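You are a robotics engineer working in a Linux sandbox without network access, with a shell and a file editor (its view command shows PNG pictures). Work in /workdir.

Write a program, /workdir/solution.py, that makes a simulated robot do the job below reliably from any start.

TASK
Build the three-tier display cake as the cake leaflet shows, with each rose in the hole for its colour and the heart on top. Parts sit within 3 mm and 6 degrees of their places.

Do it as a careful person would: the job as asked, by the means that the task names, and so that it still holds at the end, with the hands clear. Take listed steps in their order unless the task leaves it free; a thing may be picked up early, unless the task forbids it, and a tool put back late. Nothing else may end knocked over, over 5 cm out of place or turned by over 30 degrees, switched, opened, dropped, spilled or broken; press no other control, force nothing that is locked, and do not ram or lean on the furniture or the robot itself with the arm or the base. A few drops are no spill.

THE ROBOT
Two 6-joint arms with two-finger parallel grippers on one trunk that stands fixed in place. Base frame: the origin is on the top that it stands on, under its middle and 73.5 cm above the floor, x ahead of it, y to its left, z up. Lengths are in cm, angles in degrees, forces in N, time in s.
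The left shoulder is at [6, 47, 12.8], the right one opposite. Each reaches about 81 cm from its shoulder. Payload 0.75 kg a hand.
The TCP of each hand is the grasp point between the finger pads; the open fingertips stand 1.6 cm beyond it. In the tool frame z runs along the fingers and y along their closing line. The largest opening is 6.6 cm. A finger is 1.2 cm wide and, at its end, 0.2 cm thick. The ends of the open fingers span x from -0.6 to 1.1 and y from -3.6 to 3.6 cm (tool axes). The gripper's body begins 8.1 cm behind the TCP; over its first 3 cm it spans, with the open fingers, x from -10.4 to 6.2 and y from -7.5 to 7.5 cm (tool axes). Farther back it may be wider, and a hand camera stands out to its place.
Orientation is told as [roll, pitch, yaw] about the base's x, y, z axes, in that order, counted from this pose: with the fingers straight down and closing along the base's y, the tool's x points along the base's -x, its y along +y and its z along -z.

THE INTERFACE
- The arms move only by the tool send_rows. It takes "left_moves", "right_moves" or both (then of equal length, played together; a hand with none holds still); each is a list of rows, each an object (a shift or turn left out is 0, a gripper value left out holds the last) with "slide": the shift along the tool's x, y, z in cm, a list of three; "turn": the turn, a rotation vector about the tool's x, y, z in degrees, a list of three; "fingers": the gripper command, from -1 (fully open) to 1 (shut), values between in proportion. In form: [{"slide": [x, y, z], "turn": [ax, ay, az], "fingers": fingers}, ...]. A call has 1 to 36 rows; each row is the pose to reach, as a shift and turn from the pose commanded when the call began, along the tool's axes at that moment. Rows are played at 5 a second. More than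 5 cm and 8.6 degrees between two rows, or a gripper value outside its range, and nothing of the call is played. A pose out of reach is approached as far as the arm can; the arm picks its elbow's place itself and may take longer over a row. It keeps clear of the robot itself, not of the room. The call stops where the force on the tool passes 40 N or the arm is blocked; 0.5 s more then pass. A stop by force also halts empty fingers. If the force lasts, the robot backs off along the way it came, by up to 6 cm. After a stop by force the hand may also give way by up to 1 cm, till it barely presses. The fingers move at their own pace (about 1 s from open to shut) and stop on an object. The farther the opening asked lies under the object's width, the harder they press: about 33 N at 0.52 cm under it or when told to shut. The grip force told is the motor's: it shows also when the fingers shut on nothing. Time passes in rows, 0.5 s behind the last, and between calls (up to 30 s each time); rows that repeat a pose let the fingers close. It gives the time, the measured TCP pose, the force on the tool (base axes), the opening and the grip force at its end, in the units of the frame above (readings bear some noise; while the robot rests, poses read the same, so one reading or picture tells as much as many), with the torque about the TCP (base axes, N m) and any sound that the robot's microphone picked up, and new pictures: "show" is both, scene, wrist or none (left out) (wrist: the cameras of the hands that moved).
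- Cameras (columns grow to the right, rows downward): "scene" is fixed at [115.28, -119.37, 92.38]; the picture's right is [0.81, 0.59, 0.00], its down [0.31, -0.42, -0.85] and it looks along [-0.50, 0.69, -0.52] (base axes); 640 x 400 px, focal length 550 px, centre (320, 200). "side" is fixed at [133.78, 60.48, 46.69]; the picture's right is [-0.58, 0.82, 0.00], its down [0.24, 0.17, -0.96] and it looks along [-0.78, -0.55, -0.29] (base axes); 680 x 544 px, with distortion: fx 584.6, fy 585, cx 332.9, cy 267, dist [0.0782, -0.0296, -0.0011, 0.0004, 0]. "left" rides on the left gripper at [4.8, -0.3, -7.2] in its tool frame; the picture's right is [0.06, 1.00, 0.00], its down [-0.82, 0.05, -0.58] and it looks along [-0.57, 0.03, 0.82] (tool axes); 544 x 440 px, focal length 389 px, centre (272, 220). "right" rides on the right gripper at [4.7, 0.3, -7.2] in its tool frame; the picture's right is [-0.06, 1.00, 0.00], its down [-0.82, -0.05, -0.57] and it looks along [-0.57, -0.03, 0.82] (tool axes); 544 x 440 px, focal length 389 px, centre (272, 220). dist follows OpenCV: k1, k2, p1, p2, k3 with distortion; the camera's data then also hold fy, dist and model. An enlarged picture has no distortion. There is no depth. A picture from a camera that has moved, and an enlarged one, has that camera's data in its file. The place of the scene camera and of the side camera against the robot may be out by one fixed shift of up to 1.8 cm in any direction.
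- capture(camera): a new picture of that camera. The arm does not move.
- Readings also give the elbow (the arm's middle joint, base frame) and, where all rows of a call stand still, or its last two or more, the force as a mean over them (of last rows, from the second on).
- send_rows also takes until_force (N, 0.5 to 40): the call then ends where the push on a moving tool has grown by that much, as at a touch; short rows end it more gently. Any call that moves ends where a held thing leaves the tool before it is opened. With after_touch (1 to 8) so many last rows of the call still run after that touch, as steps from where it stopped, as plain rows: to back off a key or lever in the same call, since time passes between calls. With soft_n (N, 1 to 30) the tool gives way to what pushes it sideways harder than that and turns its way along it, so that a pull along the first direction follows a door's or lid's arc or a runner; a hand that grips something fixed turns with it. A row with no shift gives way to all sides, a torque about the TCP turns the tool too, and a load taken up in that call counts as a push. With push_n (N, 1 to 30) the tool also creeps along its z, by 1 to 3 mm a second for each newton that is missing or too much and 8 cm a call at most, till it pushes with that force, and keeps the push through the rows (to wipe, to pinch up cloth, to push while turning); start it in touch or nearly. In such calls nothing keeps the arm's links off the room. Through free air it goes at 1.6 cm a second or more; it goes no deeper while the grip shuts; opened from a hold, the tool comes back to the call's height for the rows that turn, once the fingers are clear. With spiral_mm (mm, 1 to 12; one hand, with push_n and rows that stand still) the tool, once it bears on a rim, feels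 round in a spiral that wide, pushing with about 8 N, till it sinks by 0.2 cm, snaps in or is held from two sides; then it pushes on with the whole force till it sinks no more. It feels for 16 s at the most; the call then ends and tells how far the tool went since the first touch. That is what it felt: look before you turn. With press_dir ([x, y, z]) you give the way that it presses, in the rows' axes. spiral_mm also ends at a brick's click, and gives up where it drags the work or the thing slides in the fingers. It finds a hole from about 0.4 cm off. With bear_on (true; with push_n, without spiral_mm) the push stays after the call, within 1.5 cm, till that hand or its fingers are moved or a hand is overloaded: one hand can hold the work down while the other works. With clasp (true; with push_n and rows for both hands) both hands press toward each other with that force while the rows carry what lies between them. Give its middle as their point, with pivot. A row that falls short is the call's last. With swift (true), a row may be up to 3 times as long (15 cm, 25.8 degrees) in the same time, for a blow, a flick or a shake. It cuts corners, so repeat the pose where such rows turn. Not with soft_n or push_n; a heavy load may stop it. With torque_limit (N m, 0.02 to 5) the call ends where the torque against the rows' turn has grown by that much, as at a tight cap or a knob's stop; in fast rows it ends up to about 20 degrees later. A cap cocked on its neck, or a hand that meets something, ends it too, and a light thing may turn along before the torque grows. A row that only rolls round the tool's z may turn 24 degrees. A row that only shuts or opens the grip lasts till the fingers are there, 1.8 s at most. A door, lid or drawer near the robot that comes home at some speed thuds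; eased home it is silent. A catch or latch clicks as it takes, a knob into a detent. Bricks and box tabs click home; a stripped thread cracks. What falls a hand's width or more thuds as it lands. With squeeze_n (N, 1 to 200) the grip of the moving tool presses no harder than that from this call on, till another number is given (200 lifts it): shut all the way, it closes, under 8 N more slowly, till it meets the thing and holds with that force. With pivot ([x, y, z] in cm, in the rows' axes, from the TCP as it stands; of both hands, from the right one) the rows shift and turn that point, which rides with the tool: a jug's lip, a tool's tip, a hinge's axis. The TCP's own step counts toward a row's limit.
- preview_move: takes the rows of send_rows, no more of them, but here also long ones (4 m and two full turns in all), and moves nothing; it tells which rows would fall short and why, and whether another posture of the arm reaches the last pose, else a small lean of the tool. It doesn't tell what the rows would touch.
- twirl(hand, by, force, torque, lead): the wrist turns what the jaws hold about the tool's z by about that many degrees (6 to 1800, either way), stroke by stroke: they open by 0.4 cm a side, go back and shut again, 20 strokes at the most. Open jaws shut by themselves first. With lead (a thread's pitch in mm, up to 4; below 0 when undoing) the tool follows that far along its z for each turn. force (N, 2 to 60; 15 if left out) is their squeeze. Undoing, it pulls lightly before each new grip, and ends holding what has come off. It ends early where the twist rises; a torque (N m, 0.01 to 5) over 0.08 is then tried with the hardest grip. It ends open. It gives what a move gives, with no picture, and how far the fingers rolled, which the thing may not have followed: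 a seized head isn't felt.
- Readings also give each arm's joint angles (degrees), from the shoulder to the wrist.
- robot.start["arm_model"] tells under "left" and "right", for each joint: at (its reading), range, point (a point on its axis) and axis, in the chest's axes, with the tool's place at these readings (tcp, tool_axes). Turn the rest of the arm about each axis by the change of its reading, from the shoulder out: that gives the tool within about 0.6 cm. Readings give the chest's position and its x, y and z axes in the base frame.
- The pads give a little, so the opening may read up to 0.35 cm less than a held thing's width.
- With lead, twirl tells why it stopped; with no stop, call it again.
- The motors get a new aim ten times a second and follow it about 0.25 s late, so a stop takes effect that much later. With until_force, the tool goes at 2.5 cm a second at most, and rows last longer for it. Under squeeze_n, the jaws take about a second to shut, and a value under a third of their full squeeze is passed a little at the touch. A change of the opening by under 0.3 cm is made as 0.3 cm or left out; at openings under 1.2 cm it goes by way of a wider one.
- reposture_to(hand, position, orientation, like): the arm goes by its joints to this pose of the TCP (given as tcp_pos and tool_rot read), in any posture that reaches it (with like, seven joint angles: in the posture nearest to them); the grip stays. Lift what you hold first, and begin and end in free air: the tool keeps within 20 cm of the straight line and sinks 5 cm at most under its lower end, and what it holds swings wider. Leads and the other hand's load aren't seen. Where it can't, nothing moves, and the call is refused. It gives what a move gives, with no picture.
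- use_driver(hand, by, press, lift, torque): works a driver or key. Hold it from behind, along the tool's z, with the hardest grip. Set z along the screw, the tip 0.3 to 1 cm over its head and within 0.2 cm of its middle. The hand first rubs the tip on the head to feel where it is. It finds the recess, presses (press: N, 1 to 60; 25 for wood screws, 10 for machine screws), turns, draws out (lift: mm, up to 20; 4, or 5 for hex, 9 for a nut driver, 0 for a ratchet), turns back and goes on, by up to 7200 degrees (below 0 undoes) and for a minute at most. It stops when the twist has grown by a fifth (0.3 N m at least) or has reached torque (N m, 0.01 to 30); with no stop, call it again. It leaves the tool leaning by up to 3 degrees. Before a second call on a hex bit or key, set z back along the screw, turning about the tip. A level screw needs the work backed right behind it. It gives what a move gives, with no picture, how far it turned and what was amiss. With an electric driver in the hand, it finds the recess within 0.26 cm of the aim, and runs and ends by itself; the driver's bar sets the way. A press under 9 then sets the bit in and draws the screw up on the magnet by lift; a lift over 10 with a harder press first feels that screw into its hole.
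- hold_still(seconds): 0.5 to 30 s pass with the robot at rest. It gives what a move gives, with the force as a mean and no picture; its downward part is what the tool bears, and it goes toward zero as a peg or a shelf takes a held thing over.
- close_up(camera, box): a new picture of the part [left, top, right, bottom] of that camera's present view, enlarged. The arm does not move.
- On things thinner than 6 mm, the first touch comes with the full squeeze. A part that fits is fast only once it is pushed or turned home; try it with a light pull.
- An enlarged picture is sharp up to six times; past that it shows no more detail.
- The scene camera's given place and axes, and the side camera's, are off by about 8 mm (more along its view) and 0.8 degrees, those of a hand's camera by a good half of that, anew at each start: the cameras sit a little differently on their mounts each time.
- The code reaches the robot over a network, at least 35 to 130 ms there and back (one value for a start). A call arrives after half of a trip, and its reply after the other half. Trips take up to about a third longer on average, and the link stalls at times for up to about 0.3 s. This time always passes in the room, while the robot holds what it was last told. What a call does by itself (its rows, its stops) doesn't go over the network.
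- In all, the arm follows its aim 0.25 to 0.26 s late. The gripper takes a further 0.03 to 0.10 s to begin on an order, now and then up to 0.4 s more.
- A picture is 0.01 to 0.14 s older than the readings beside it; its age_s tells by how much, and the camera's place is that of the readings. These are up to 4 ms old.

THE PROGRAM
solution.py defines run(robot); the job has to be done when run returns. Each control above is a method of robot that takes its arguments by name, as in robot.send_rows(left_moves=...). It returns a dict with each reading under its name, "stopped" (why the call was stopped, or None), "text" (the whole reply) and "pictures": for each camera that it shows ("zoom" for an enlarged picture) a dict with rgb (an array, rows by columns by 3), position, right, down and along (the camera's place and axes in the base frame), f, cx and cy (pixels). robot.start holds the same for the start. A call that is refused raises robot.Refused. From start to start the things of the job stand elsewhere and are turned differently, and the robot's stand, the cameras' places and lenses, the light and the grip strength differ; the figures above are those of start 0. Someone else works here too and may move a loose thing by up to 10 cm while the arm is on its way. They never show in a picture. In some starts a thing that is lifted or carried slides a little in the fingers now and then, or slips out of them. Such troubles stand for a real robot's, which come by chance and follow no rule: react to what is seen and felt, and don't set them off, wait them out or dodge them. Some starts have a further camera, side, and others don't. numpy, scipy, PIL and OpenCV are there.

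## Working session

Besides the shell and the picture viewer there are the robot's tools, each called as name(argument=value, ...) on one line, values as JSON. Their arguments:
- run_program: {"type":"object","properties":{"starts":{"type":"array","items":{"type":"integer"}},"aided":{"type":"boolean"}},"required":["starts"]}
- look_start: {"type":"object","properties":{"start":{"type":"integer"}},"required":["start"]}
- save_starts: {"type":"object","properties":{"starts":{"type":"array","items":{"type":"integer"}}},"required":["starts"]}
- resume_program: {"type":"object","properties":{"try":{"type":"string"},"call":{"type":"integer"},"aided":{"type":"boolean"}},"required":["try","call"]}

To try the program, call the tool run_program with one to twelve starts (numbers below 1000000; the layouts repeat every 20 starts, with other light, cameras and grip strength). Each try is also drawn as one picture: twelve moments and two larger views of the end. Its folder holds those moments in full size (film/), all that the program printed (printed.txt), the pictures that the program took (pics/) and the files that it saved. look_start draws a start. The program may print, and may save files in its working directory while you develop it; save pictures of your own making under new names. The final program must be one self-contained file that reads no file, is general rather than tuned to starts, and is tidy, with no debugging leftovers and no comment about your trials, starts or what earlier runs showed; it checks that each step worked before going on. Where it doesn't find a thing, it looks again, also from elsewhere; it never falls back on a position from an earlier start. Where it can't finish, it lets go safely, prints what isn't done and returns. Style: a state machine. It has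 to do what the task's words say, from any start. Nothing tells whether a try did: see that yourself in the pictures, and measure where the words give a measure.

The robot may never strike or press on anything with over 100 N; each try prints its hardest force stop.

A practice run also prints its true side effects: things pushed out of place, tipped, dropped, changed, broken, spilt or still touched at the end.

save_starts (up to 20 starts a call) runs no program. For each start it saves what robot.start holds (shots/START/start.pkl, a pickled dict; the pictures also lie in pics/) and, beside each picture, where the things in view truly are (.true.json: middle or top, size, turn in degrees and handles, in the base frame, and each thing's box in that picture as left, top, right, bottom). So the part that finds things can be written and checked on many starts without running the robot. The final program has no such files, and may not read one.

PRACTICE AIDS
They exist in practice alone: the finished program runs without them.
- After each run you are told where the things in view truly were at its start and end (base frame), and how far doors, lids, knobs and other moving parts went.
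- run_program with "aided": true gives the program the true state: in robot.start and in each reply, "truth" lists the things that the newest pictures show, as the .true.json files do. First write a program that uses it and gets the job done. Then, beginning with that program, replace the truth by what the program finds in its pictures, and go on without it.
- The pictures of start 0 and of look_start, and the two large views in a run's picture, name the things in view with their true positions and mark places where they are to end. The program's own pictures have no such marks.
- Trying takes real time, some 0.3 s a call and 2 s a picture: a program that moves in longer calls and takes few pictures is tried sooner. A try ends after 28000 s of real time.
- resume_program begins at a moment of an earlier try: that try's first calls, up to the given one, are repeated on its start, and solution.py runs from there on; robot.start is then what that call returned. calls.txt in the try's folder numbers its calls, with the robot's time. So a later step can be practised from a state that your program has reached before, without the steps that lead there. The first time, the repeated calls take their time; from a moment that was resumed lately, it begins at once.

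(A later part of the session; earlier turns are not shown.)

View /workdir/v/a.png

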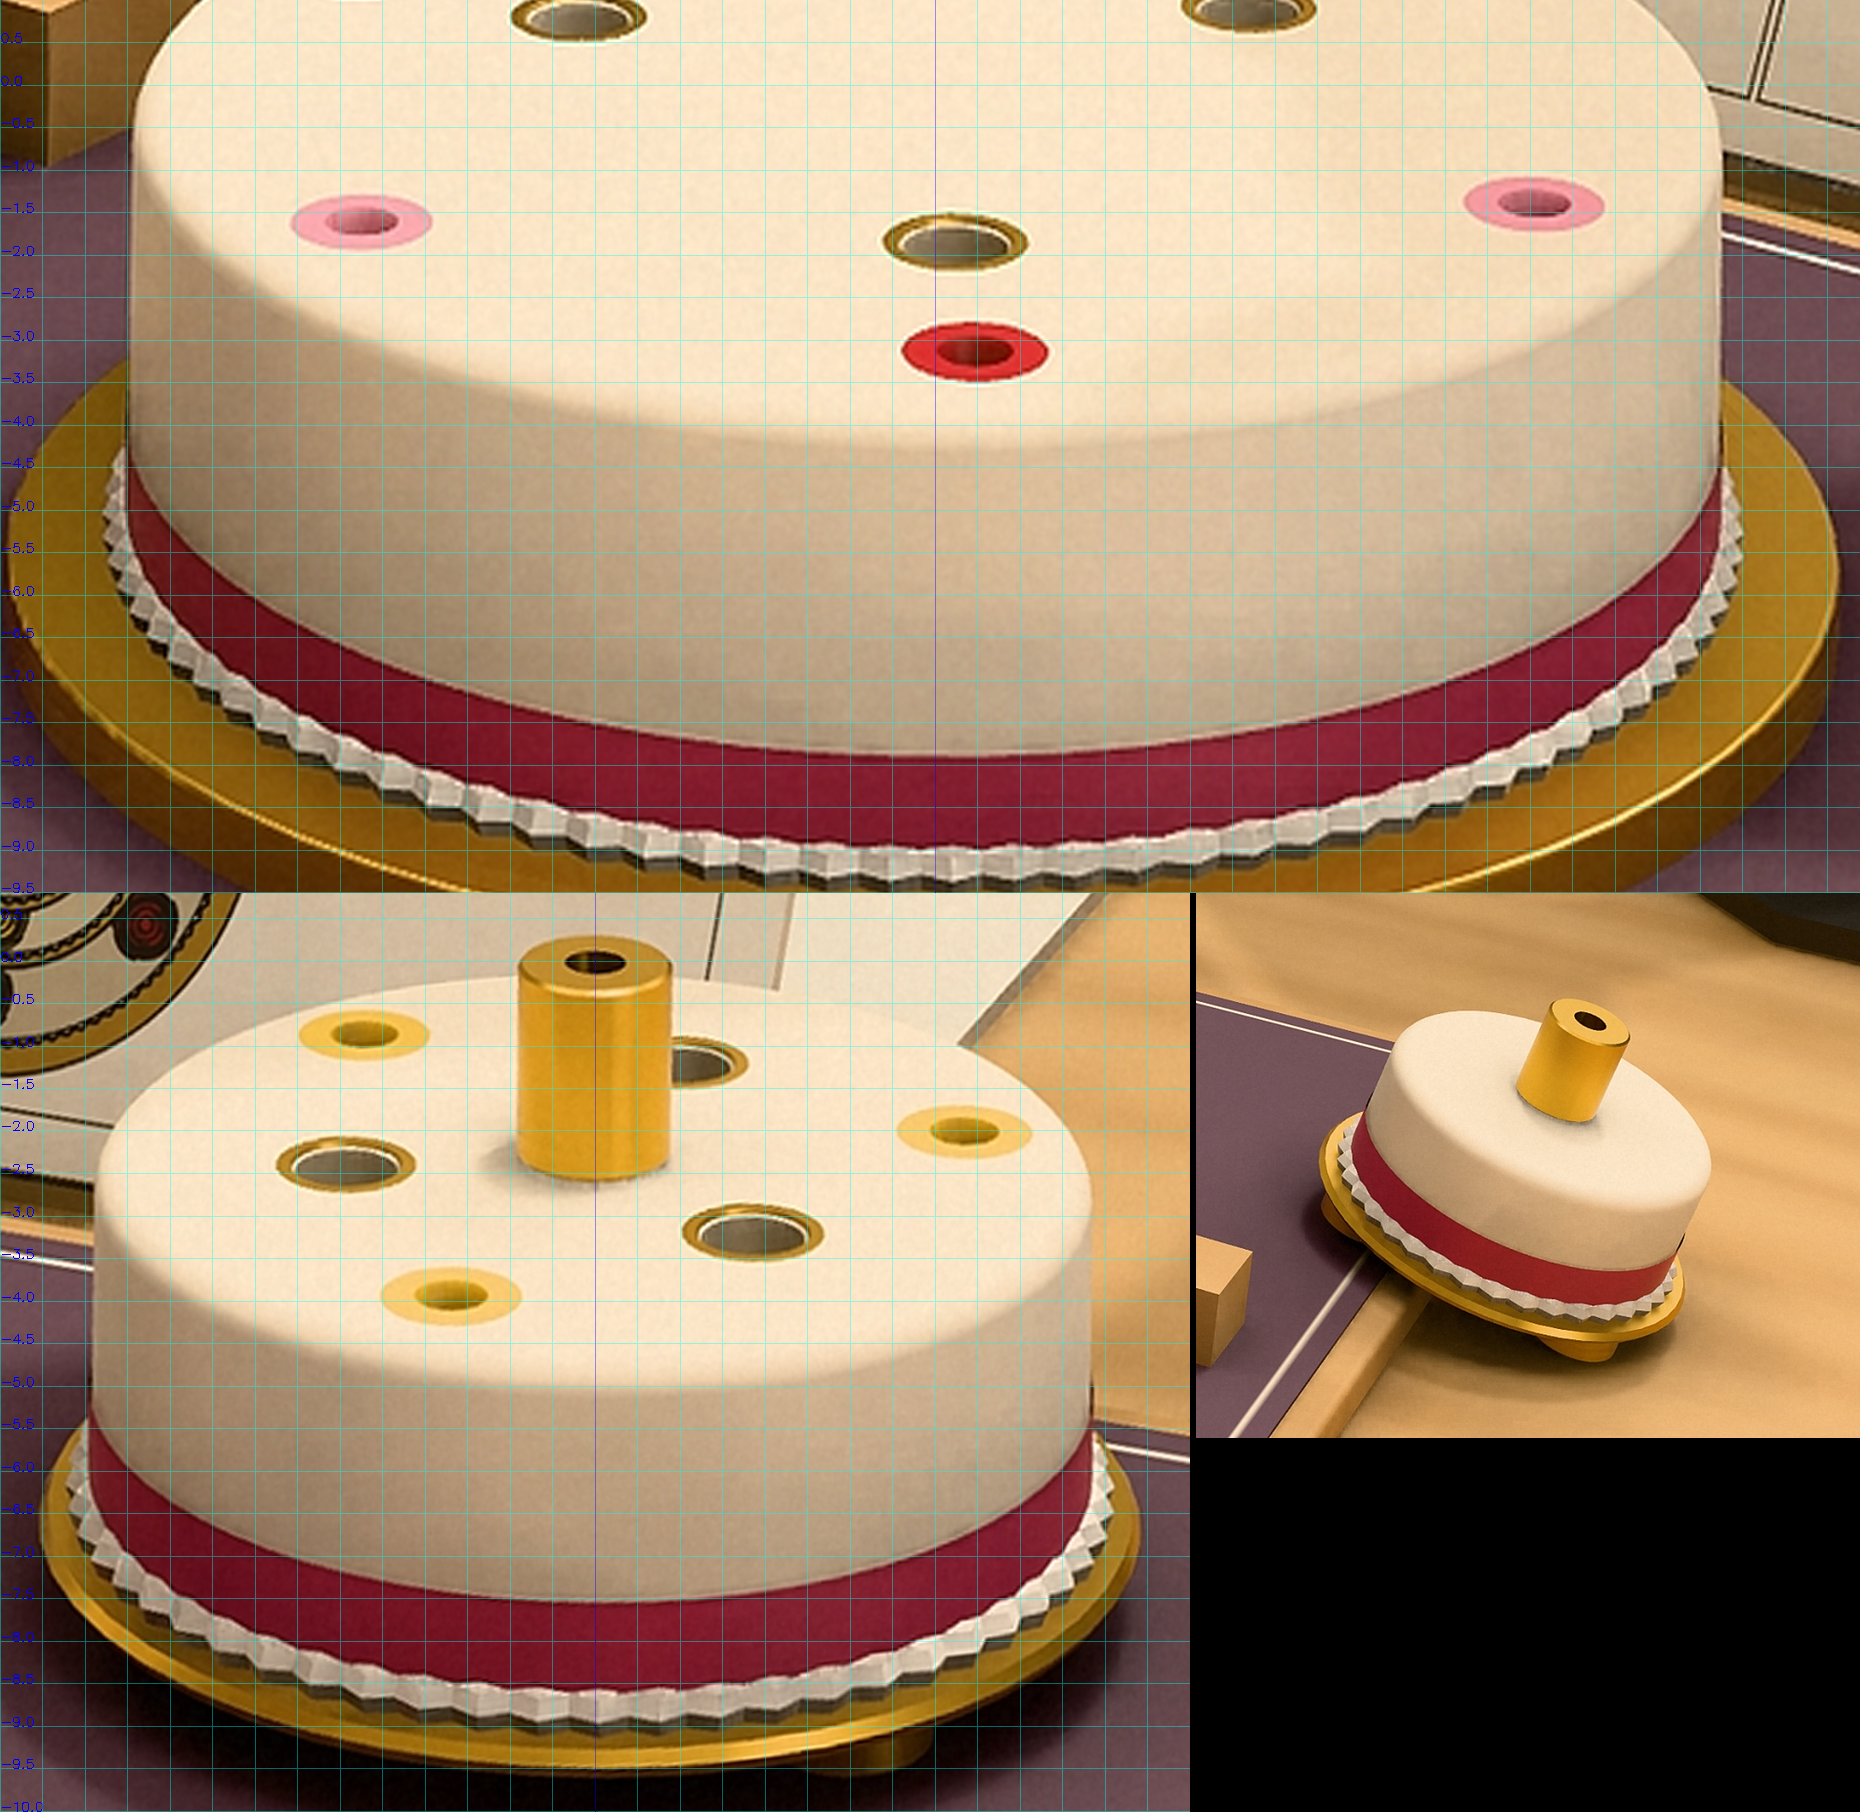

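```bash
cd /workdir; mkdir -p src lab; cat > src/00_head.py <<'E'
"""Builds the three-tier display cake as its leaflet shows.

Lengths are in cm and angles in degrees, unless a name says otherwise.  A pose is a 4 x 4 matrix.
"""
import base64
import itertools
import zlib

import cv2
import numpy as np
from scipy.spatial import ConvexHull
from scipy.spatial.transform import Rotation

cv2.setNumThreads(1)
UP = np.array([0.0, 0.0, 1.0])


# ---------------------------------------------------------------------------------------------- poses

def unit(v):
    v = np.asarray(v, float)
    return v / np.maximum(np.linalg.norm(v, axis=-1, keepdims=True), 1e-12)


def length(v):
    return np.linalg.norm(v, axis=-1)


def angle_between(a, b):
    return np.degrees(np.arccos(np.clip(np.sum(unit(a) * unit(b), -1), -1, 1)))


def wrap(angle, period=360.0):
    return (angle + period / 2) % period - period / 2


def bearing(v):
    v = np.asarray(v)
    return np.degrees(np.arctan2(v[..., 1], v[..., 0]))


def heading(angle):
    a = np.radians(angle)
    return np.stack([np.cos(a), np.sin(a), 0 * a], -1)


def spin(axis, angle):
    """Rotation matrices about the x, y or z axis (0, 1, 2)."""
    a = np.radians(angle)
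    i, j = (axis + 1) % 3, (axis + 2) % 3
    m = np.zeros(np.shape(a) + (3, 3))
    m[..., axis, axis] = 1
    m[..., i, i] = m[..., j, j] = np.cos(a)
    m[..., j, i] = np.sin(a)
    m[..., i, j] = -np.sin(a)
    return m


def turn(rotvec):
    return Rotation.from_rotvec(rotvec, degrees=True).as_matrix()


def turn_of(rot):
    return Rotation.from_matrix(rot).as_rotvec(degrees=True)


def turn_onto(a, b):
    """The shortest rotation that takes direction a to direction b."""
    axis = np.cross(unit(a), unit(b))
    if length(axis) < 1e-9:
        axis = np.cross(a, [0.6, 0.8, 0.1])
    return turn(unit(axis) * angle_between(a, b))


def pose(position=(0, 0, 0), rot=np.eye(3)):
    position, rot = np.asarray(position, float), np.asarray(rot, float)
    m = np.zeros(np.broadcast_shapes(position.shape[:-1], rot.shape[:-2]) + (4, 4))
    m[..., :3, :3], m[..., :3, 3], m[..., 3, 3] = rot, position, 1
    return m


def inverse(m):
    rot = np.swapaxes(m[..., :3, :3], -1, -2)
    return pose(-np.einsum("...ij,...j->...i", rot, m[..., :3, 3]), rot)


def apply(m, points):
    """Points (n, 3) or one point, moved by one pose or by each of several."""
    points = np.asarray(points, float)
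    if points.ndim == 1:
        return m[..., :3, :3] @ points + m[..., :3, 3]
    return points @ np.swapaxes(m[..., :3, :3], -1, -2) + m[..., None, :3, 3]


def nudged(m, step, about=None):
    """The pose shifted by step[:3] and turned by step[3:] about a point (base axes)."""
    about = m[:3, 3] if about is None else about
    rot = turn(step[3:])
    return pose(about + step[:3] + rot @ (m[:3, 3] - about), rot @ m[:3, :3])


def gap(a, b, about=None):
    """The step that nudged() needs to take pose a to pose b."""
    about = a[:3, 3] if about is None else about
    move = b @ inverse(a)
    return np.r_[apply(move, about) - about, turn_of(move[:3, :3])]


def raised(m, shift):
    m = np.array(m)
    m[..., :3, 3] += shift
    return m

E
cat > src/10_shapes.py <<'E'

# ---------------------------------------------------------------------------------------------- shapes

(OTHER, MAT, RACK, BORE, ICING, TRIM, PLATE, FOOT, KNOB, SOCKET, RED_RING, PINK_RING, YELLOW_RING,
 PILLAR, SPIGOT, CAP, RED, PINK, YELLOW, STEM, HEART, PIN, FINGER) = range(23)
LABEL_COUNT = 23
NOTHING = -1


class Shape:
    """A rigid thing made of turned profiles and convex blocks whose surfaces carry labels.

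    A profile is (x, y, [(z, radius, label of the band up to the next point), ...]); a block is
    (corners, label).  For clearance the thing counts as its blocks and its drums (x, y, z0, z1, radius).
    """

    def __init__(self, profiles=(), blocks=(), drums=()):
        bands, rims, corners = [], [], []
        for x, y, points in profiles:
            rims += [(x, y, z, r) for z, r, _ in points if r > 0]
            for (z0, r0, label), (z1, r1, _) in zip(points, points[1:]):
                bands.append((x, y, z0, r0, z1 if abs(z1 - z0) > 1e-3 else z0 + 1e-3, r1, label))
        self.bands, self.rims = np.array(bands).reshape(-1, 7), np.array(rims).reshape(-1, 4)
        self.drums = np.array(drums, float).reshape(-1, 5)
        self.blocks, edges = [], []
        for points, label in blocks:
            points = np.array(points, float)
            hull = ConvexHull(points)
            self.blocks.append((np.unique(hull.equations.round(7), axis=0), label))
            corners.append(points)
            for face, neighbours in enumerate(hull.neighbors):
                for k, other in enumerate(neighbours):
                    if other > face and hull.equations[face, :3] @ hull.equations[other, :3] < 0.999:
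                        edges.append(points[np.delete(hull.simplices[face], k)])
        self.edges = np.array(edges).reshape(-1, 2, 3)
        circle = heading(np.arange(0, 360, 30))
        corners += [np.array([x, y, z]) + r * circle for x, y, z, r in self.rims]
        self.corners = np.vstack(corners)
        self.middle = (self.corners.min(0) + self.corners.max(0)) / 2
        self.radius = length(self.corners - self.middle).max()
        self.labels = sorted({int(b) for b in self.bands[:, 6]} | {label for _, label in self.blocks})

    def cast(self, origin, rays):
        """How far each ray goes till it meets the shape, and the label that it meets."""
        far, label = np.full(len(rays), np.inf), np.full(len(rays), NOTHING)
        if len(self.bands):
            x, y, z0, r0, z1, r1, names = self.bands.T
            slope = (r1 - r0) / (z1 - z0)
            ox, oy, r = origin[0] - x, origin[1] - y, r0 + slope * (origin[2] - z0)
            dx, dy, dz = rays.T[:, :, None]
            a = dx * dx + dy * dy - (slope * dz) ** 2
            b = ox * dx + oy * dy - r * slope * dz
            with np.errstate(invalid="ignore", divide="ignore"):
                root = np.sqrt(b * b - a * (ox * ox + oy * oy - r * r))
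                for t in ((-b - root) / a, (-b + root) / a):
                    z = origin[2] + t * dz
                    t = np.where((t > 0) & ((z - z0) * (z - z1) <= 0), t, np.inf)
                    first, nearest = t.argmin(1), t.min(1)
                    label = np.where(nearest < far, names[first].astype(int), label)
                    far = np.minimum(far, nearest)
        for planes, name in self.blocks:
            rate = rays @ planes[:, :3].T
            t = -(planes[:, :3] @ origin + planes[:, 3]) / np.where(rate == 0, 1e-12, rate)
            enter = np.where(rate < 0, t, -np.inf).max(1)
            hit = (enter > 0) & (enter < np.where(rate >= 0, t, np.inf).min(1)) & (enter < far)
            far, label = np.where(hit, enter, far), np.where(hit, name, label)
        return far, label

    def curves(self, eye, spacing):
        """Points and tangents on all the curves that can be an outline as seen from the eye."""
        points, tangents = [], []
        for x, y, z, r in self.rims:
            count = int(np.clip(2 * np.pi * r / spacing, 10, 72))
            out = heading((np.arange(count) + 0.37) * 360 / count)
            points.append(np.array([x, y, z]) + r * out)
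            tangents.append(out[:, [1, 0, 2]] * [-1, 1, 0])
        lines = list(self.edges)
        for x, y, z0, r0, z1, r1, _ in self.bands:
            to_eye = eye - (x, y, z0)
            cosine = (r0 + (r1 - r0) / (z1 - z0) * to_eye[2]) / max(length(to_eye[:2]), 1e-9)
            if abs(cosine) < 1 and abs(z1 - z0) > 0.01:
                for out in heading(bearing(to_eye) + np.degrees(np.arccos(cosine)) * np.array([1, -1])):
                    lines.append((np.array([x, y, z0]) + r0 * out, np.array([x, y, z1]) + r1 * out))
        for a, b in lines:
            count = int(np.clip(length(b - a) / spacing, 1, 60))
            points.append(a + (b - a) * ((np.arange(count) + 0.5) / count)[:, None])
            tangents.append(np.tile(unit(b - a), (count, 1)))
        return np.vstack(points), np.vstack(tangents)

    def distance(self, points):
        """The distance of points from the shape, below 0 inside it."""
        nearest = np.full(points.shape[:-1], np.inf)
        for x, y, z0, z1, r in self.drums:
            out = np.hypot(points[..., 0] - x, points[..., 1] - y) - r
            above = np.abs(points[..., 2] - (z0 + z1) / 2) - (z1 - z0) / 2
            beyond = np.hypot(np.maximum(out, 0), np.maximum(above, 0))
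            nearest = np.minimum(nearest, beyond + np.minimum(np.maximum(out, above), 0))
        for planes, _ in self.blocks:
            nearest = np.minimum(nearest, (points @ planes[:, :3].T + planes[:, 3]).max(-1))
        return nearest


def box(xs, ys, zs):
    return list(itertools.product(xs, ys, zs))


def disc(x, y, z, radius, label):
    return x, y, [(z + 0.004, radius, label), (z + 0.004, 0, None)]


def three(radius, first):
    """Three places round a circle."""
    return radius * heading(first + np.array([0, 120, 240]))


class Body:
    """A shape at a pose."""

    def __init__(self, shape, at):
        self.shape, self.at = shape, at

    @property
    def middle(self):
        return apply(self.at, self.shape.middle)

    @property
    def axis(self):
        return self.at[:3, 2]

    def cast(self, origin, rays):
        far, label = np.full(len(rays), np.inf), np.full(len(rays), NOTHING)
        to_middle = self.middle - origin
        near = to_middle @ to_middle - (rays @ to_middle) ** 2 < (1.05 * self.shape.radius) ** 2
        if near.any():
            far[near], label[near] = self.shape.cast(apply(inverse(self.at), origin), rays[near] @ self.at[:3, :3])
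        return far, label

    def distance(self, points):
        return self.shape.distance((points - self.at[:3, 3]) @ self.at[:3, :3])


def cast_all(bodies, origin, rays):
    """For each ray the distance, the label and the index of the first body that it meets."""
    far, label, index = np.full(len(rays), np.inf), np.full(len(rays), NOTHING), np.full(len(rays), -1)
    for i, body in enumerate(bodies):
        t, name = body.cast(origin, rays)
        hit = t < far
        far[hit], label[hit], index[hit] = t[hit], name[hit], i
    return far, label, index

E
cat > lab/kit.py <<'E'
# parametric kit, for measuring
import numpy as np
P=dict(
 mx0=-9.9,mx1=21.0,my=36.4,bw=.7,
 ax=-6.3,bx=-.3,cx=6.2,dx=12.7,ex=7.8,fx=14.3,ry=27.,ey=27.,fy=27.,pitch=6.,pw=1.45,rw=1.2,pl=7.8,rl=7.7,fw=1.4,pz=3.05,rz=3.0,fz=3.2,pb=.62,rb=.38,
 b_ice=9.25,b_top=5.8,b_plate=10.6,b_pz=.8,b_rib=2.25,b_pil=4.58,b_rose=7.5,round=.5,ring=.8,sock=.8,
 m_ice=5.8,m_top=5.1,m_plate=6.4,m_pz=1.05,m_rib=2.45,m_pil=2.82,m_rose=4.3,m_knob=7.3,knob=.9,
 t_ice=3.8,t_top=4.6,t_plate=4.4,t_knob=6.8,t_rib=2.45,foot=.95,foot0=.85,footz=.75,kb=.35,
 p_r0=.4,p_z1=.35,p_r1=.57,p_z2=1.8,p_rc=1.,p_z3=2.15,p_z4=2.45,p_r4=.76,p_z5=5.35,p_r5=.7,p_z6=5.5,p_z7=5.8,p_r7=.55,p_z8=6.05,p_r9=.28,p_z9=6.5,
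 r_r0=.12,r_z1=.4,r_r1=.3,r_z2=1.6,r_r2=.7,r_z3=1.95,r_r3=1.05,r_r4=1.22,r_r5=1.3,r_r6=1.0,r_z6=3.5,r_z7=3.68,
 h_z2=1.8,h_r2=.75,h_z3=2.05,h_z4=2.7,h_r4=.4,h_t=.35,h_z0=2.45,h_cx=1.0,h_cz=5.15,h_r=1.15,h_bx=1.45,h_bz=3.75,h_x0=.1,
 f_a=.72,f_b=-.23,f_t=.15,f_in=.43,f_out=2.0,f_xa=3.0,f_xb=-1.03,
)
import os,json
if os.path.exists('/workdir/lab/kit.json'): P.update(json.load(open('/workdir/lab/kit.json')))
def build(S,P,which=None):
    class p: pass
    p.__dict__; [setattr(p,k,v) for k,v in P.items()]
    o={}
    def board():
        bl=[(S.box((p.mx0-p.bw,p.mx1+p.bw),(-p.my-p.bw,p.my+p.bw),(0,1.19)),S.OTHER),(S.box((p.mx0,p.mx1),(-p.my,p.my),(1.19,1.2)),S.MAT)]; pr=[]
        for x,y,w,l,z,b in((p.ax,-p.ry,p.pw,p.pl,p.pz,p.pb),(p.bx,-p.ry,p.pw,p.pl,p.pz,p.pb),(p.cx,-p.ry,p.rw,p.rl,p.rz,p.rb),(p.dx,-p.ry,p.rw,p.rl,p.rz,p.rb),(p.ex,p.ey,p.rw,p.rl,p.rz,p.rb)):
            bl.append((S.box((x-w,x+w),(y-l,y+l),(1.2,z)),S.RACK)); pr+=[S.disc(x,y+k*p.pitch,z,b,S.BORE) for k in(-1,0,1)]
        bl.append((S.box((p.fx-p.fw,p.fx+p.fw),(p.fy-p.fw,p.fy+p.fw),(1.2,p.fz)),S.RACK)); pr.append(S.disc(p.fx,p.fy,p.fz,p.rb,S.BORE))
        return S.Shape(pr,bl)
    def tier(z0,pz,plate,ice,rib,top,knob,feet,rings):
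        q=p.round
        pr=[(0,0,[(z0,0,S.PLATE),(z0,plate-(.25 if feet else 0),S.PLATE),(pz-.1,plate,S.PLATE),(pz,plate,S.PLATE),(pz+.001,ice+.28,S.TRIM),(pz+.3,ice+.28,S.TRIM),(pz+.45,ice+.02,S.TRIM),(rib,ice+.02,S.ICING),(top-q,ice,S.ICING),(top-.29*q,ice-.29*q,S.ICING),(top,ice-q,S.ICING),(top,0,None)])]
        dr=[(0,0,z0,pz+.3,plate),(0,0,pz,top,ice)]
        if knob: pr+=[(0,0,[(top,p.knob,S.KNOB),(knob,p.knob,S.KNOB),(knob,0,None)]),S.disc(0,0,knob,p.kb,S.BORE)]; dr.append((0,0,top,knob,p.knob))
        if feet: pr+=[(x,y,[(0,0,S.FOOT),(0,p.foot0,S.FOOT),(z0,p.foot,None)]) for x,y,_ in S.three(feet,180)]
        for r,a,l in rings: pr+=[S.disc(x,y,top,p.sock if l==S.SOCKET else p.ring,l) for x,y,_ in S.three(r,a)]
        return S.Shape(pr,(),dr)
    def rose(l): return S.Shape([(0,0,[(0,0,S.STEM),(0,p.r_r0,S.STEM),(p.r_z1,p.r_r1,S.STEM),(p.r_z2,p.r_r1,S.STEM),(p.r_z2,p.r_r2,S.STEM),(p.r_z3,p.r_r3,l),(2.35,p.r_r4,l),(3.05,p.r_r5,l),(p.r_z6,p.r_r6,l),(p.r_z7,.4,l),(p.r_z7,0,None)])],(),[(0,0,0,1.6,.3),(0,0,1.6,3.7,1.3)])
    def heart():
        half=[(p.h_x0,p.h_z0),(p.h_bx,p.h_bz)]+[(p.h_cx+p.h_r*np.cos(a),p.h_cz+p.h_r*np.sin(a)) for a in np.radians([-25,0,25,50,75,100,125,150])]+[(-p.h_x0,p.h_z0)]
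        return S.Shape([(0,0,[(0,0,S.PIN),(0,.12,S.PIN),(.4,.3,S.PIN),(p.h_z2,.3,S.PIN),(p.h_z2,p.h_r2,S.PIN),(p.h_z3,p.h_r2,S.PIN),(p.h_z4,p.h_r4,S.PIN),(p.h_z4,0,None)])],
            [([(t,s*y,z) for y,z in half for t in(-p.h_t,p.h_t)],S.HEART) for s in(1,-1)],[(0,0,0,1.8,.3),(0,0,1.8,2.7,.75)])
    def finger(s): return S.Shape((),[([(x,s*y,1.6) for x in(p.f_a,p.f_b) for y in(0,p.f_t)]+[(x,s*y,-4.55) for x in(p.f_xa,p.f_xb) for y in(p.f_in,p.f_out)],S.FINGER)])
    mk=dict(board=board,
      bottom=lambda:tier(0,p.b_pz,p.b_plate,p.b_ice,p.b_rib,p.b_top,0,0,((p.b_pil,180,S.SOCKET),(p.b_rose,180,S.RED_RING),(p.b_rose,0,S.PINK_RING))),
      middle=lambda:tier(p.footz,p.m_pz,p.m_plate,p.m_ice,p.m_rib,p.m_top,p.m_knob,p.b_pil,((p.m_pil,180,S.SOCKET),(p.m_rose,0,S.YELLOW_RING))),
      top=lambda:tier(p.footz,p.m_pz,p.t_plate,p.t_ice,p.t_rib,p.t_top,p.t_knob,p.m_pil,()),
      pillar=lambda:S.Shape([(0,0,[(0,0,S.SPIGOT),(0,p.p_r0,S.SPIGOT),(p.p_z1,p.p_r1,S.SPIGOT),(p.p_z2,p.p_r1,S.PILLAR),(p.p_z2,p.p_rc,S.PILLAR),(p.p_z3,p.p_rc,S.PILLAR),(p.p_z4,p.p_r4,S.PILLAR),(p.p_z5,p.p_r5,S.PILLAR),(p.p_z6,p.p_rc,S.PILLAR),(p.p_z7,p.p_rc,S.PILLAR),(p.p_z7,p.p_r7,S.CAP),(p.p_z8,p.p_r7,S.CAP),(p.p_z9,p.p_r9,S.CAP),(p.p_z9,0,None)])],(),[(0,0,0,6.5,.6),(0,0,1.8,5.8,1.)]),
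      red=lambda:rose(S.RED),pink=lambda:rose(S.PINK),yellow=lambda:rose(S.YELLOW),heart=heart,fingerp=lambda:finger(1),fingerm=lambda:finger(-1))
    return {k:f() for k,f in mk.items() if which is None or k in which}
E
cat > src/30_views.py <<'E'

# ---------------------------------------------------------------------------------------------- pictures

class View:
    """A picture, with the pose of its camera (axes: right, down, along)."""

    def __init__(self, picture):
        axes = np.column_stack([picture["right"], picture["down"], picture["along"]])
        self.at = pose(picture["position"], Rotation.from_matrix(axes).as_matrix())
        self.f, self.centre = picture["f"], np.array([picture["cx"], picture["cy"]]) - 0.5
        self.rgb = np.asarray(picture["rgb"])
        self.size = np.array(self.rgb.shape[1::-1])
        self.fingers = []
        self.chances = None

    @property
    def eye(self):
        return self.at[:3, 3]

    def local(self, points):
        return (points - self.eye) @ self.at[:3, :3]

    def project(self, points):
        p = self.local(points)
        return p[..., :2] / np.maximum(p[..., 2:], 1e-3) * self.f + self.centre

    def rays(self, pixels):
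        flat = (np.asarray(pixels, float) - self.centre) / self.f
        return unit(np.concatenate([flat, np.ones(flat.shape[:-1] + (1,))], -1)) @ self.at[:3, :3].T

    def shows(self, points, border=0):
        pixels = self.project(points)
        inside = ((pixels >= border) & (pixels <= self.size - 1 - border)).all(-1)
        return inside & (self.local(points)[..., 2] > 1)

    def screens(self):
        """The camera's own fingers."""
        return [Body(shape, self.at @ at) for shape, at in self.fingers]


class Outline:
    """Points on a body where the label changes in a view, with the normals in the picture."""

    def __init__(self, body, view, others=(), spacing=5.0):
        eye = apply(inverse(body.at), view.eye)
        away = max(length(eye - body.shape.middle), 0.6 * body.shape.radius)
        own, tangents = body.shape.curves(eye, spacing * away / view.f)
        seen = view.shows(apply(body.at, own), 2)
        own, tangents = own[seen], tangents[seen]
        points = apply(body.at, own)
        pixels = view.project(points)
        normals = unit(view.project(apply(body.at, own + 1e-3 * tangents)) - pixels)[:, ::-1] * [1, -1]
        sides = body.cast(view.eye, view.rays(np.vstack([pixels - 0.25 * normals, pixels + 0.25 * normals])))[1]
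        sides = np.where(sides == OTHER, NOTHING, sides).reshape(2, -1)
        normals[sides[0] < sides[1]] *= -1
        keep = sides[0] != sides[1]
        screens = [other for other in others if other is not body] + view.screens()
        if keep.any() and screens:
            count, away = keep.sum(), length(points[keep] - view.eye)
            near = np.vstack([pixels[keep] - 2 * normals[keep], pixels[keep] + 2 * normals[keep]])
            far = cast_all(screens, view.eye, view.rays(near))[0].reshape(2, count)
            keep[keep] = far.min(0) > away - 0.15 - 0.015 * away
        self.body, self.view = body, view
        self.own, self.normals = own[keep], normals[keep]
        self.inner, self.outer = sides.max(0)[keep], sides.min(0)[keep]
        self.pixels = pixels[keep]
        self.found, self.weight = self.pixels, np.zeros(len(self.own))

    def misfit(self):
        """The points, how far each lies from its edge (px), and how that changes as it moves."""
        points = apply(self.body.at, self.own)
        view = self.view
        p = view.local(points)
        error = ((view.project(points) - self.found) * self.normals).sum(1)
        sideways = (self.normals * p[:, :2]).sum(1) / p[:, 2]
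        rate = np.column_stack([self.normals, -sideways]) * (view.f / p[:, 2:]) @ view.at[:3, :3].T
        return points, error, rate


def step_rates(points, rate, about):
    """How the misfit changes with a step (as in nudged) of the points about a centre."""
    return np.hstack([rate, np.radians(np.cross(points - about, rate))])

E
cat > lab/lib.py <<'E'
import os
os.environ.setdefault('OPENBLAS_NUM_THREADS','1')
import sys,types,glob,json,pickle,numpy as np,cv2
sys.path.insert(0,'/workdir/lab')
np.set_printoptions(linewidth=200,suppress=True,precision=2)
def module(pat='/workdir/src/*.py'):
    S=types.ModuleType('sol'); sys.modules['sol']=S
    for f in sorted(glob.glob(pat)): exec(compile(open(f).read(),f,'exec'),S.__dict__)
    return S
S=module()
def load(f):
    j=json.load(open(f.replace('.png','.json'))); j['rgb']=cv2.imread(f)[...,::-1].copy(); v=S.View(j); v.name=f; v.told=v.at.copy(); v.j=j; return v
def wr(f,im): cv2.imwrite(f if '/' in f else '/workdir/v/'+f,np.ascontiguousarray(im[...,::-1]))
def grid(ims,cols):
    h=max(i.shape[0] for i in ims); w=max(i.shape[1] for i in ims)
    ims=[np.pad(i,((0,h-i.shape[0]),(0,w-i.shape[1]),(0,0))) for i in ims]
    ims+=[0*ims[0]]*(-len(ims)%cols)
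    return np.vstack([np.hstack(ims[i:i+cols]) for i in range(0,len(ims),cols)])
def overlay(v,bodies,k=1,crop=None,text=None,spacing=2.5):
    im=cv2.resize(v.rgb,None,fx=k,fy=k,interpolation=cv2.INTER_CUBIC)
    pts=[S.Outline(b,v,bodies,spacing).pixels for b in bodies]
    fs=v.screens(); keep=v.fingers; v.fingers=[]; pts+=[S.Outline(b,v,(),spacing).pixels for b in fs]; v.fingers=keep
    for p in pts:
        for x,y in p: cv2.circle(im,(int((x+.5)*k*16-8),int((y+.5)*k*16-8)),12,(0,255,255),-1,cv2.LINE_AA,4)
    if crop is not None: x0,y0,x1,y1=[max(0,int(c*k)) for c in crop]; im=im[y0:y1,x0:x1].copy()
    cv2.putText(im,text or getattr(v,'name','')[-16:],(3,14),0,.5,(0,0,255),2)
    return im
def raw_edges(o,reach):
    v=o.view
    if not len(o.own): return o
    if not hasattr(v,'soft'): v.soft=cv2.GaussianBlur(v.rgb,(0,0),.8)
    t=np.arange(-reach-1,reach+1.01,.5); xy=(o.pixels[:,None]+t[None,:,None]*o.normals[:,None]).astype(np.float32)
    tang=(o.normals[:,::-1]*[1,-1]).astype(np.float32)[:,None]
    pr=sum(cv2.remap(v.soft,*(xy+s*tang).transpose(2,0,1).copy(),cv2.INTER_LINEAR,borderMode=cv2.BORDER_REPLICATE).astype(np.float32) for s in(-1,0,1))/3
    d=pr[:,2:]-pr[:,:-2]; t=t[1:-1]
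    lum=d.mean(2,keepdims=True); g=np.sqrt((lum[...,0]*.8)**2+4*((d-lum)**2).sum(2))
    if o.body.shape.labels[:2]==[0,1]:   # mat edge: purple to wood
        m=(o.inner==S.MAT); g[m]=np.maximum((d[m]@[1,.6,-1.1]),0)
    peak=np.zeros_like(g); peak[:,1:-1]=np.where((g[:,1:-1]>=g[:,2:])&(g[:,1:-1]>g[:,:-2]),g[:,1:-1],0)
    i=np.clip((np.sqrt(peak)*np.exp(-.5*(t/(.7*reach))**2)).argmax(1),1,len(t)-2); n=np.arange(len(i))
    a,b,c=g[n,i-1],g[n,i],g[n,i+1]; off=np.clip(.5*(a-c)/(a-2*b+c-1e-6),-1,1)*.5
    o.found=o.pixels+(t[i]+off)[:,None]*o.normals
    w=np.clip((peak[n,i]-2.5)/8,0,1)
    w*=np.where(np.isin(o.inner,(S.RED,S.PINK,S.YELLOW)),.3,1)*np.where((o.inner==S.PLATE)&(o.outer==S.TRIM)|(o.inner==S.TRIM)&(o.outer==-1),.15,1)*np.where(o.inner==S.RACK,.5,1)
    o.weight=w; return o
def adjust(views,bodies,free,priors,reaches,edges=raw_edges,spacing=6,only=None):
    """free: list of views/bodies; priors: id->(pose,sigma6 or info)"""
    idx={id(x):6*i for i,x in enumerate(free)}; n=6*len(free)
    cen=lambda x:x.middle if isinstance(x,S.Body) else x.eye
    for reach in reaches:
        O=[edges(S.Outline(b,v,bodies,spacing),reach) for v in views for b in (only or bodies) if (id(v) in idx or id(b) in idx) and (v.shows(S.apply(b.at,b.shape.corners),-40).any() or b.shape.radius>9)]
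        O=[o for o in O if len(o.own)]
        for it in range(4):
            H=np.eye(n)*1e-6; g=np.zeros(n); sc=max(.7,reach*(.5,.35,.25,.2)[it])
            for o in O:
                pts,e,r=o.misfit(); w=o.weight/(1+(e/sc)**2)**2/sc**2; J=[];I=[]
                for x,s in((o.body,1),(o.view,-1)):
                    if id(x) in idx: J.append(s*S.step_rates(pts,r,cen(x))); I+=range(idx[id(x)],idx[id(x)]+6)
                J=np.hstack(J); H[np.ix_(I,I)]+=J.T@(J*w[:,None]); g[I]+=J.T@(w*e)
            H0=H.copy()
            for x in free:
                i=idx[id(x)]; T,sg=priors[id(x)]; W=np.diag(1/np.array(sg,float)**2) if np.ndim(sg)==1 else sg
                H[i:i+6,i:i+6]+=W; g[i:i+6]+=W@-S.gap(x.at,T,cen(x))
            d=-np.linalg.solve(H,g)
            for x in free: i=idx[id(x)]; x.at=S.nudged(x.at,d[i:i+6],cen(x))
    return O,H0
E
cat > lab/m1.py <<'E'
from lib import *
import kit
K=kit.build(S,kit.P)
res=pickle.load(open('/workdir/ba2.pkl','rb'))
ims=[]
for f in('runs/005_start7/pics/003_zoom.png','runs/005_start7/pics/016_right.png','runs/005_start7/pics/052_left.png','runs/005_start7/pics/006_zoom.png'):
    v=load(f); r=res.get(f)
    if r: v.at=S.nudged(v.at,np.r_[r['x'][:3],np.degrees(r['x'][3:])])
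    else: continue
    B=[S.Body(K['board'],S.pose([*r['off'],0])),S.Body(K['bottom'],S.pose([*r['B'][:2],1.2],S.spin(2,r['B'][2]-90))),S.Body(K['middle'],S.pose([*r['M'][:2],1.2],S.spin(2,r['M'][2]-90)))]
    import time; t=time.time()
    adjust([v],B,[v],{id(v):(v.at,[2,2,2,4,4,4])},[8,5,3]); print(time.time()-t)
    ims.append(overlay(v,B,1.5))
wr('a.png',grid(ims,2))
E
python3 lab/m1.py
```

```text
0.0687553882598877
0.043387651443481445
0.08040332794189453
0.051126956939697266
```

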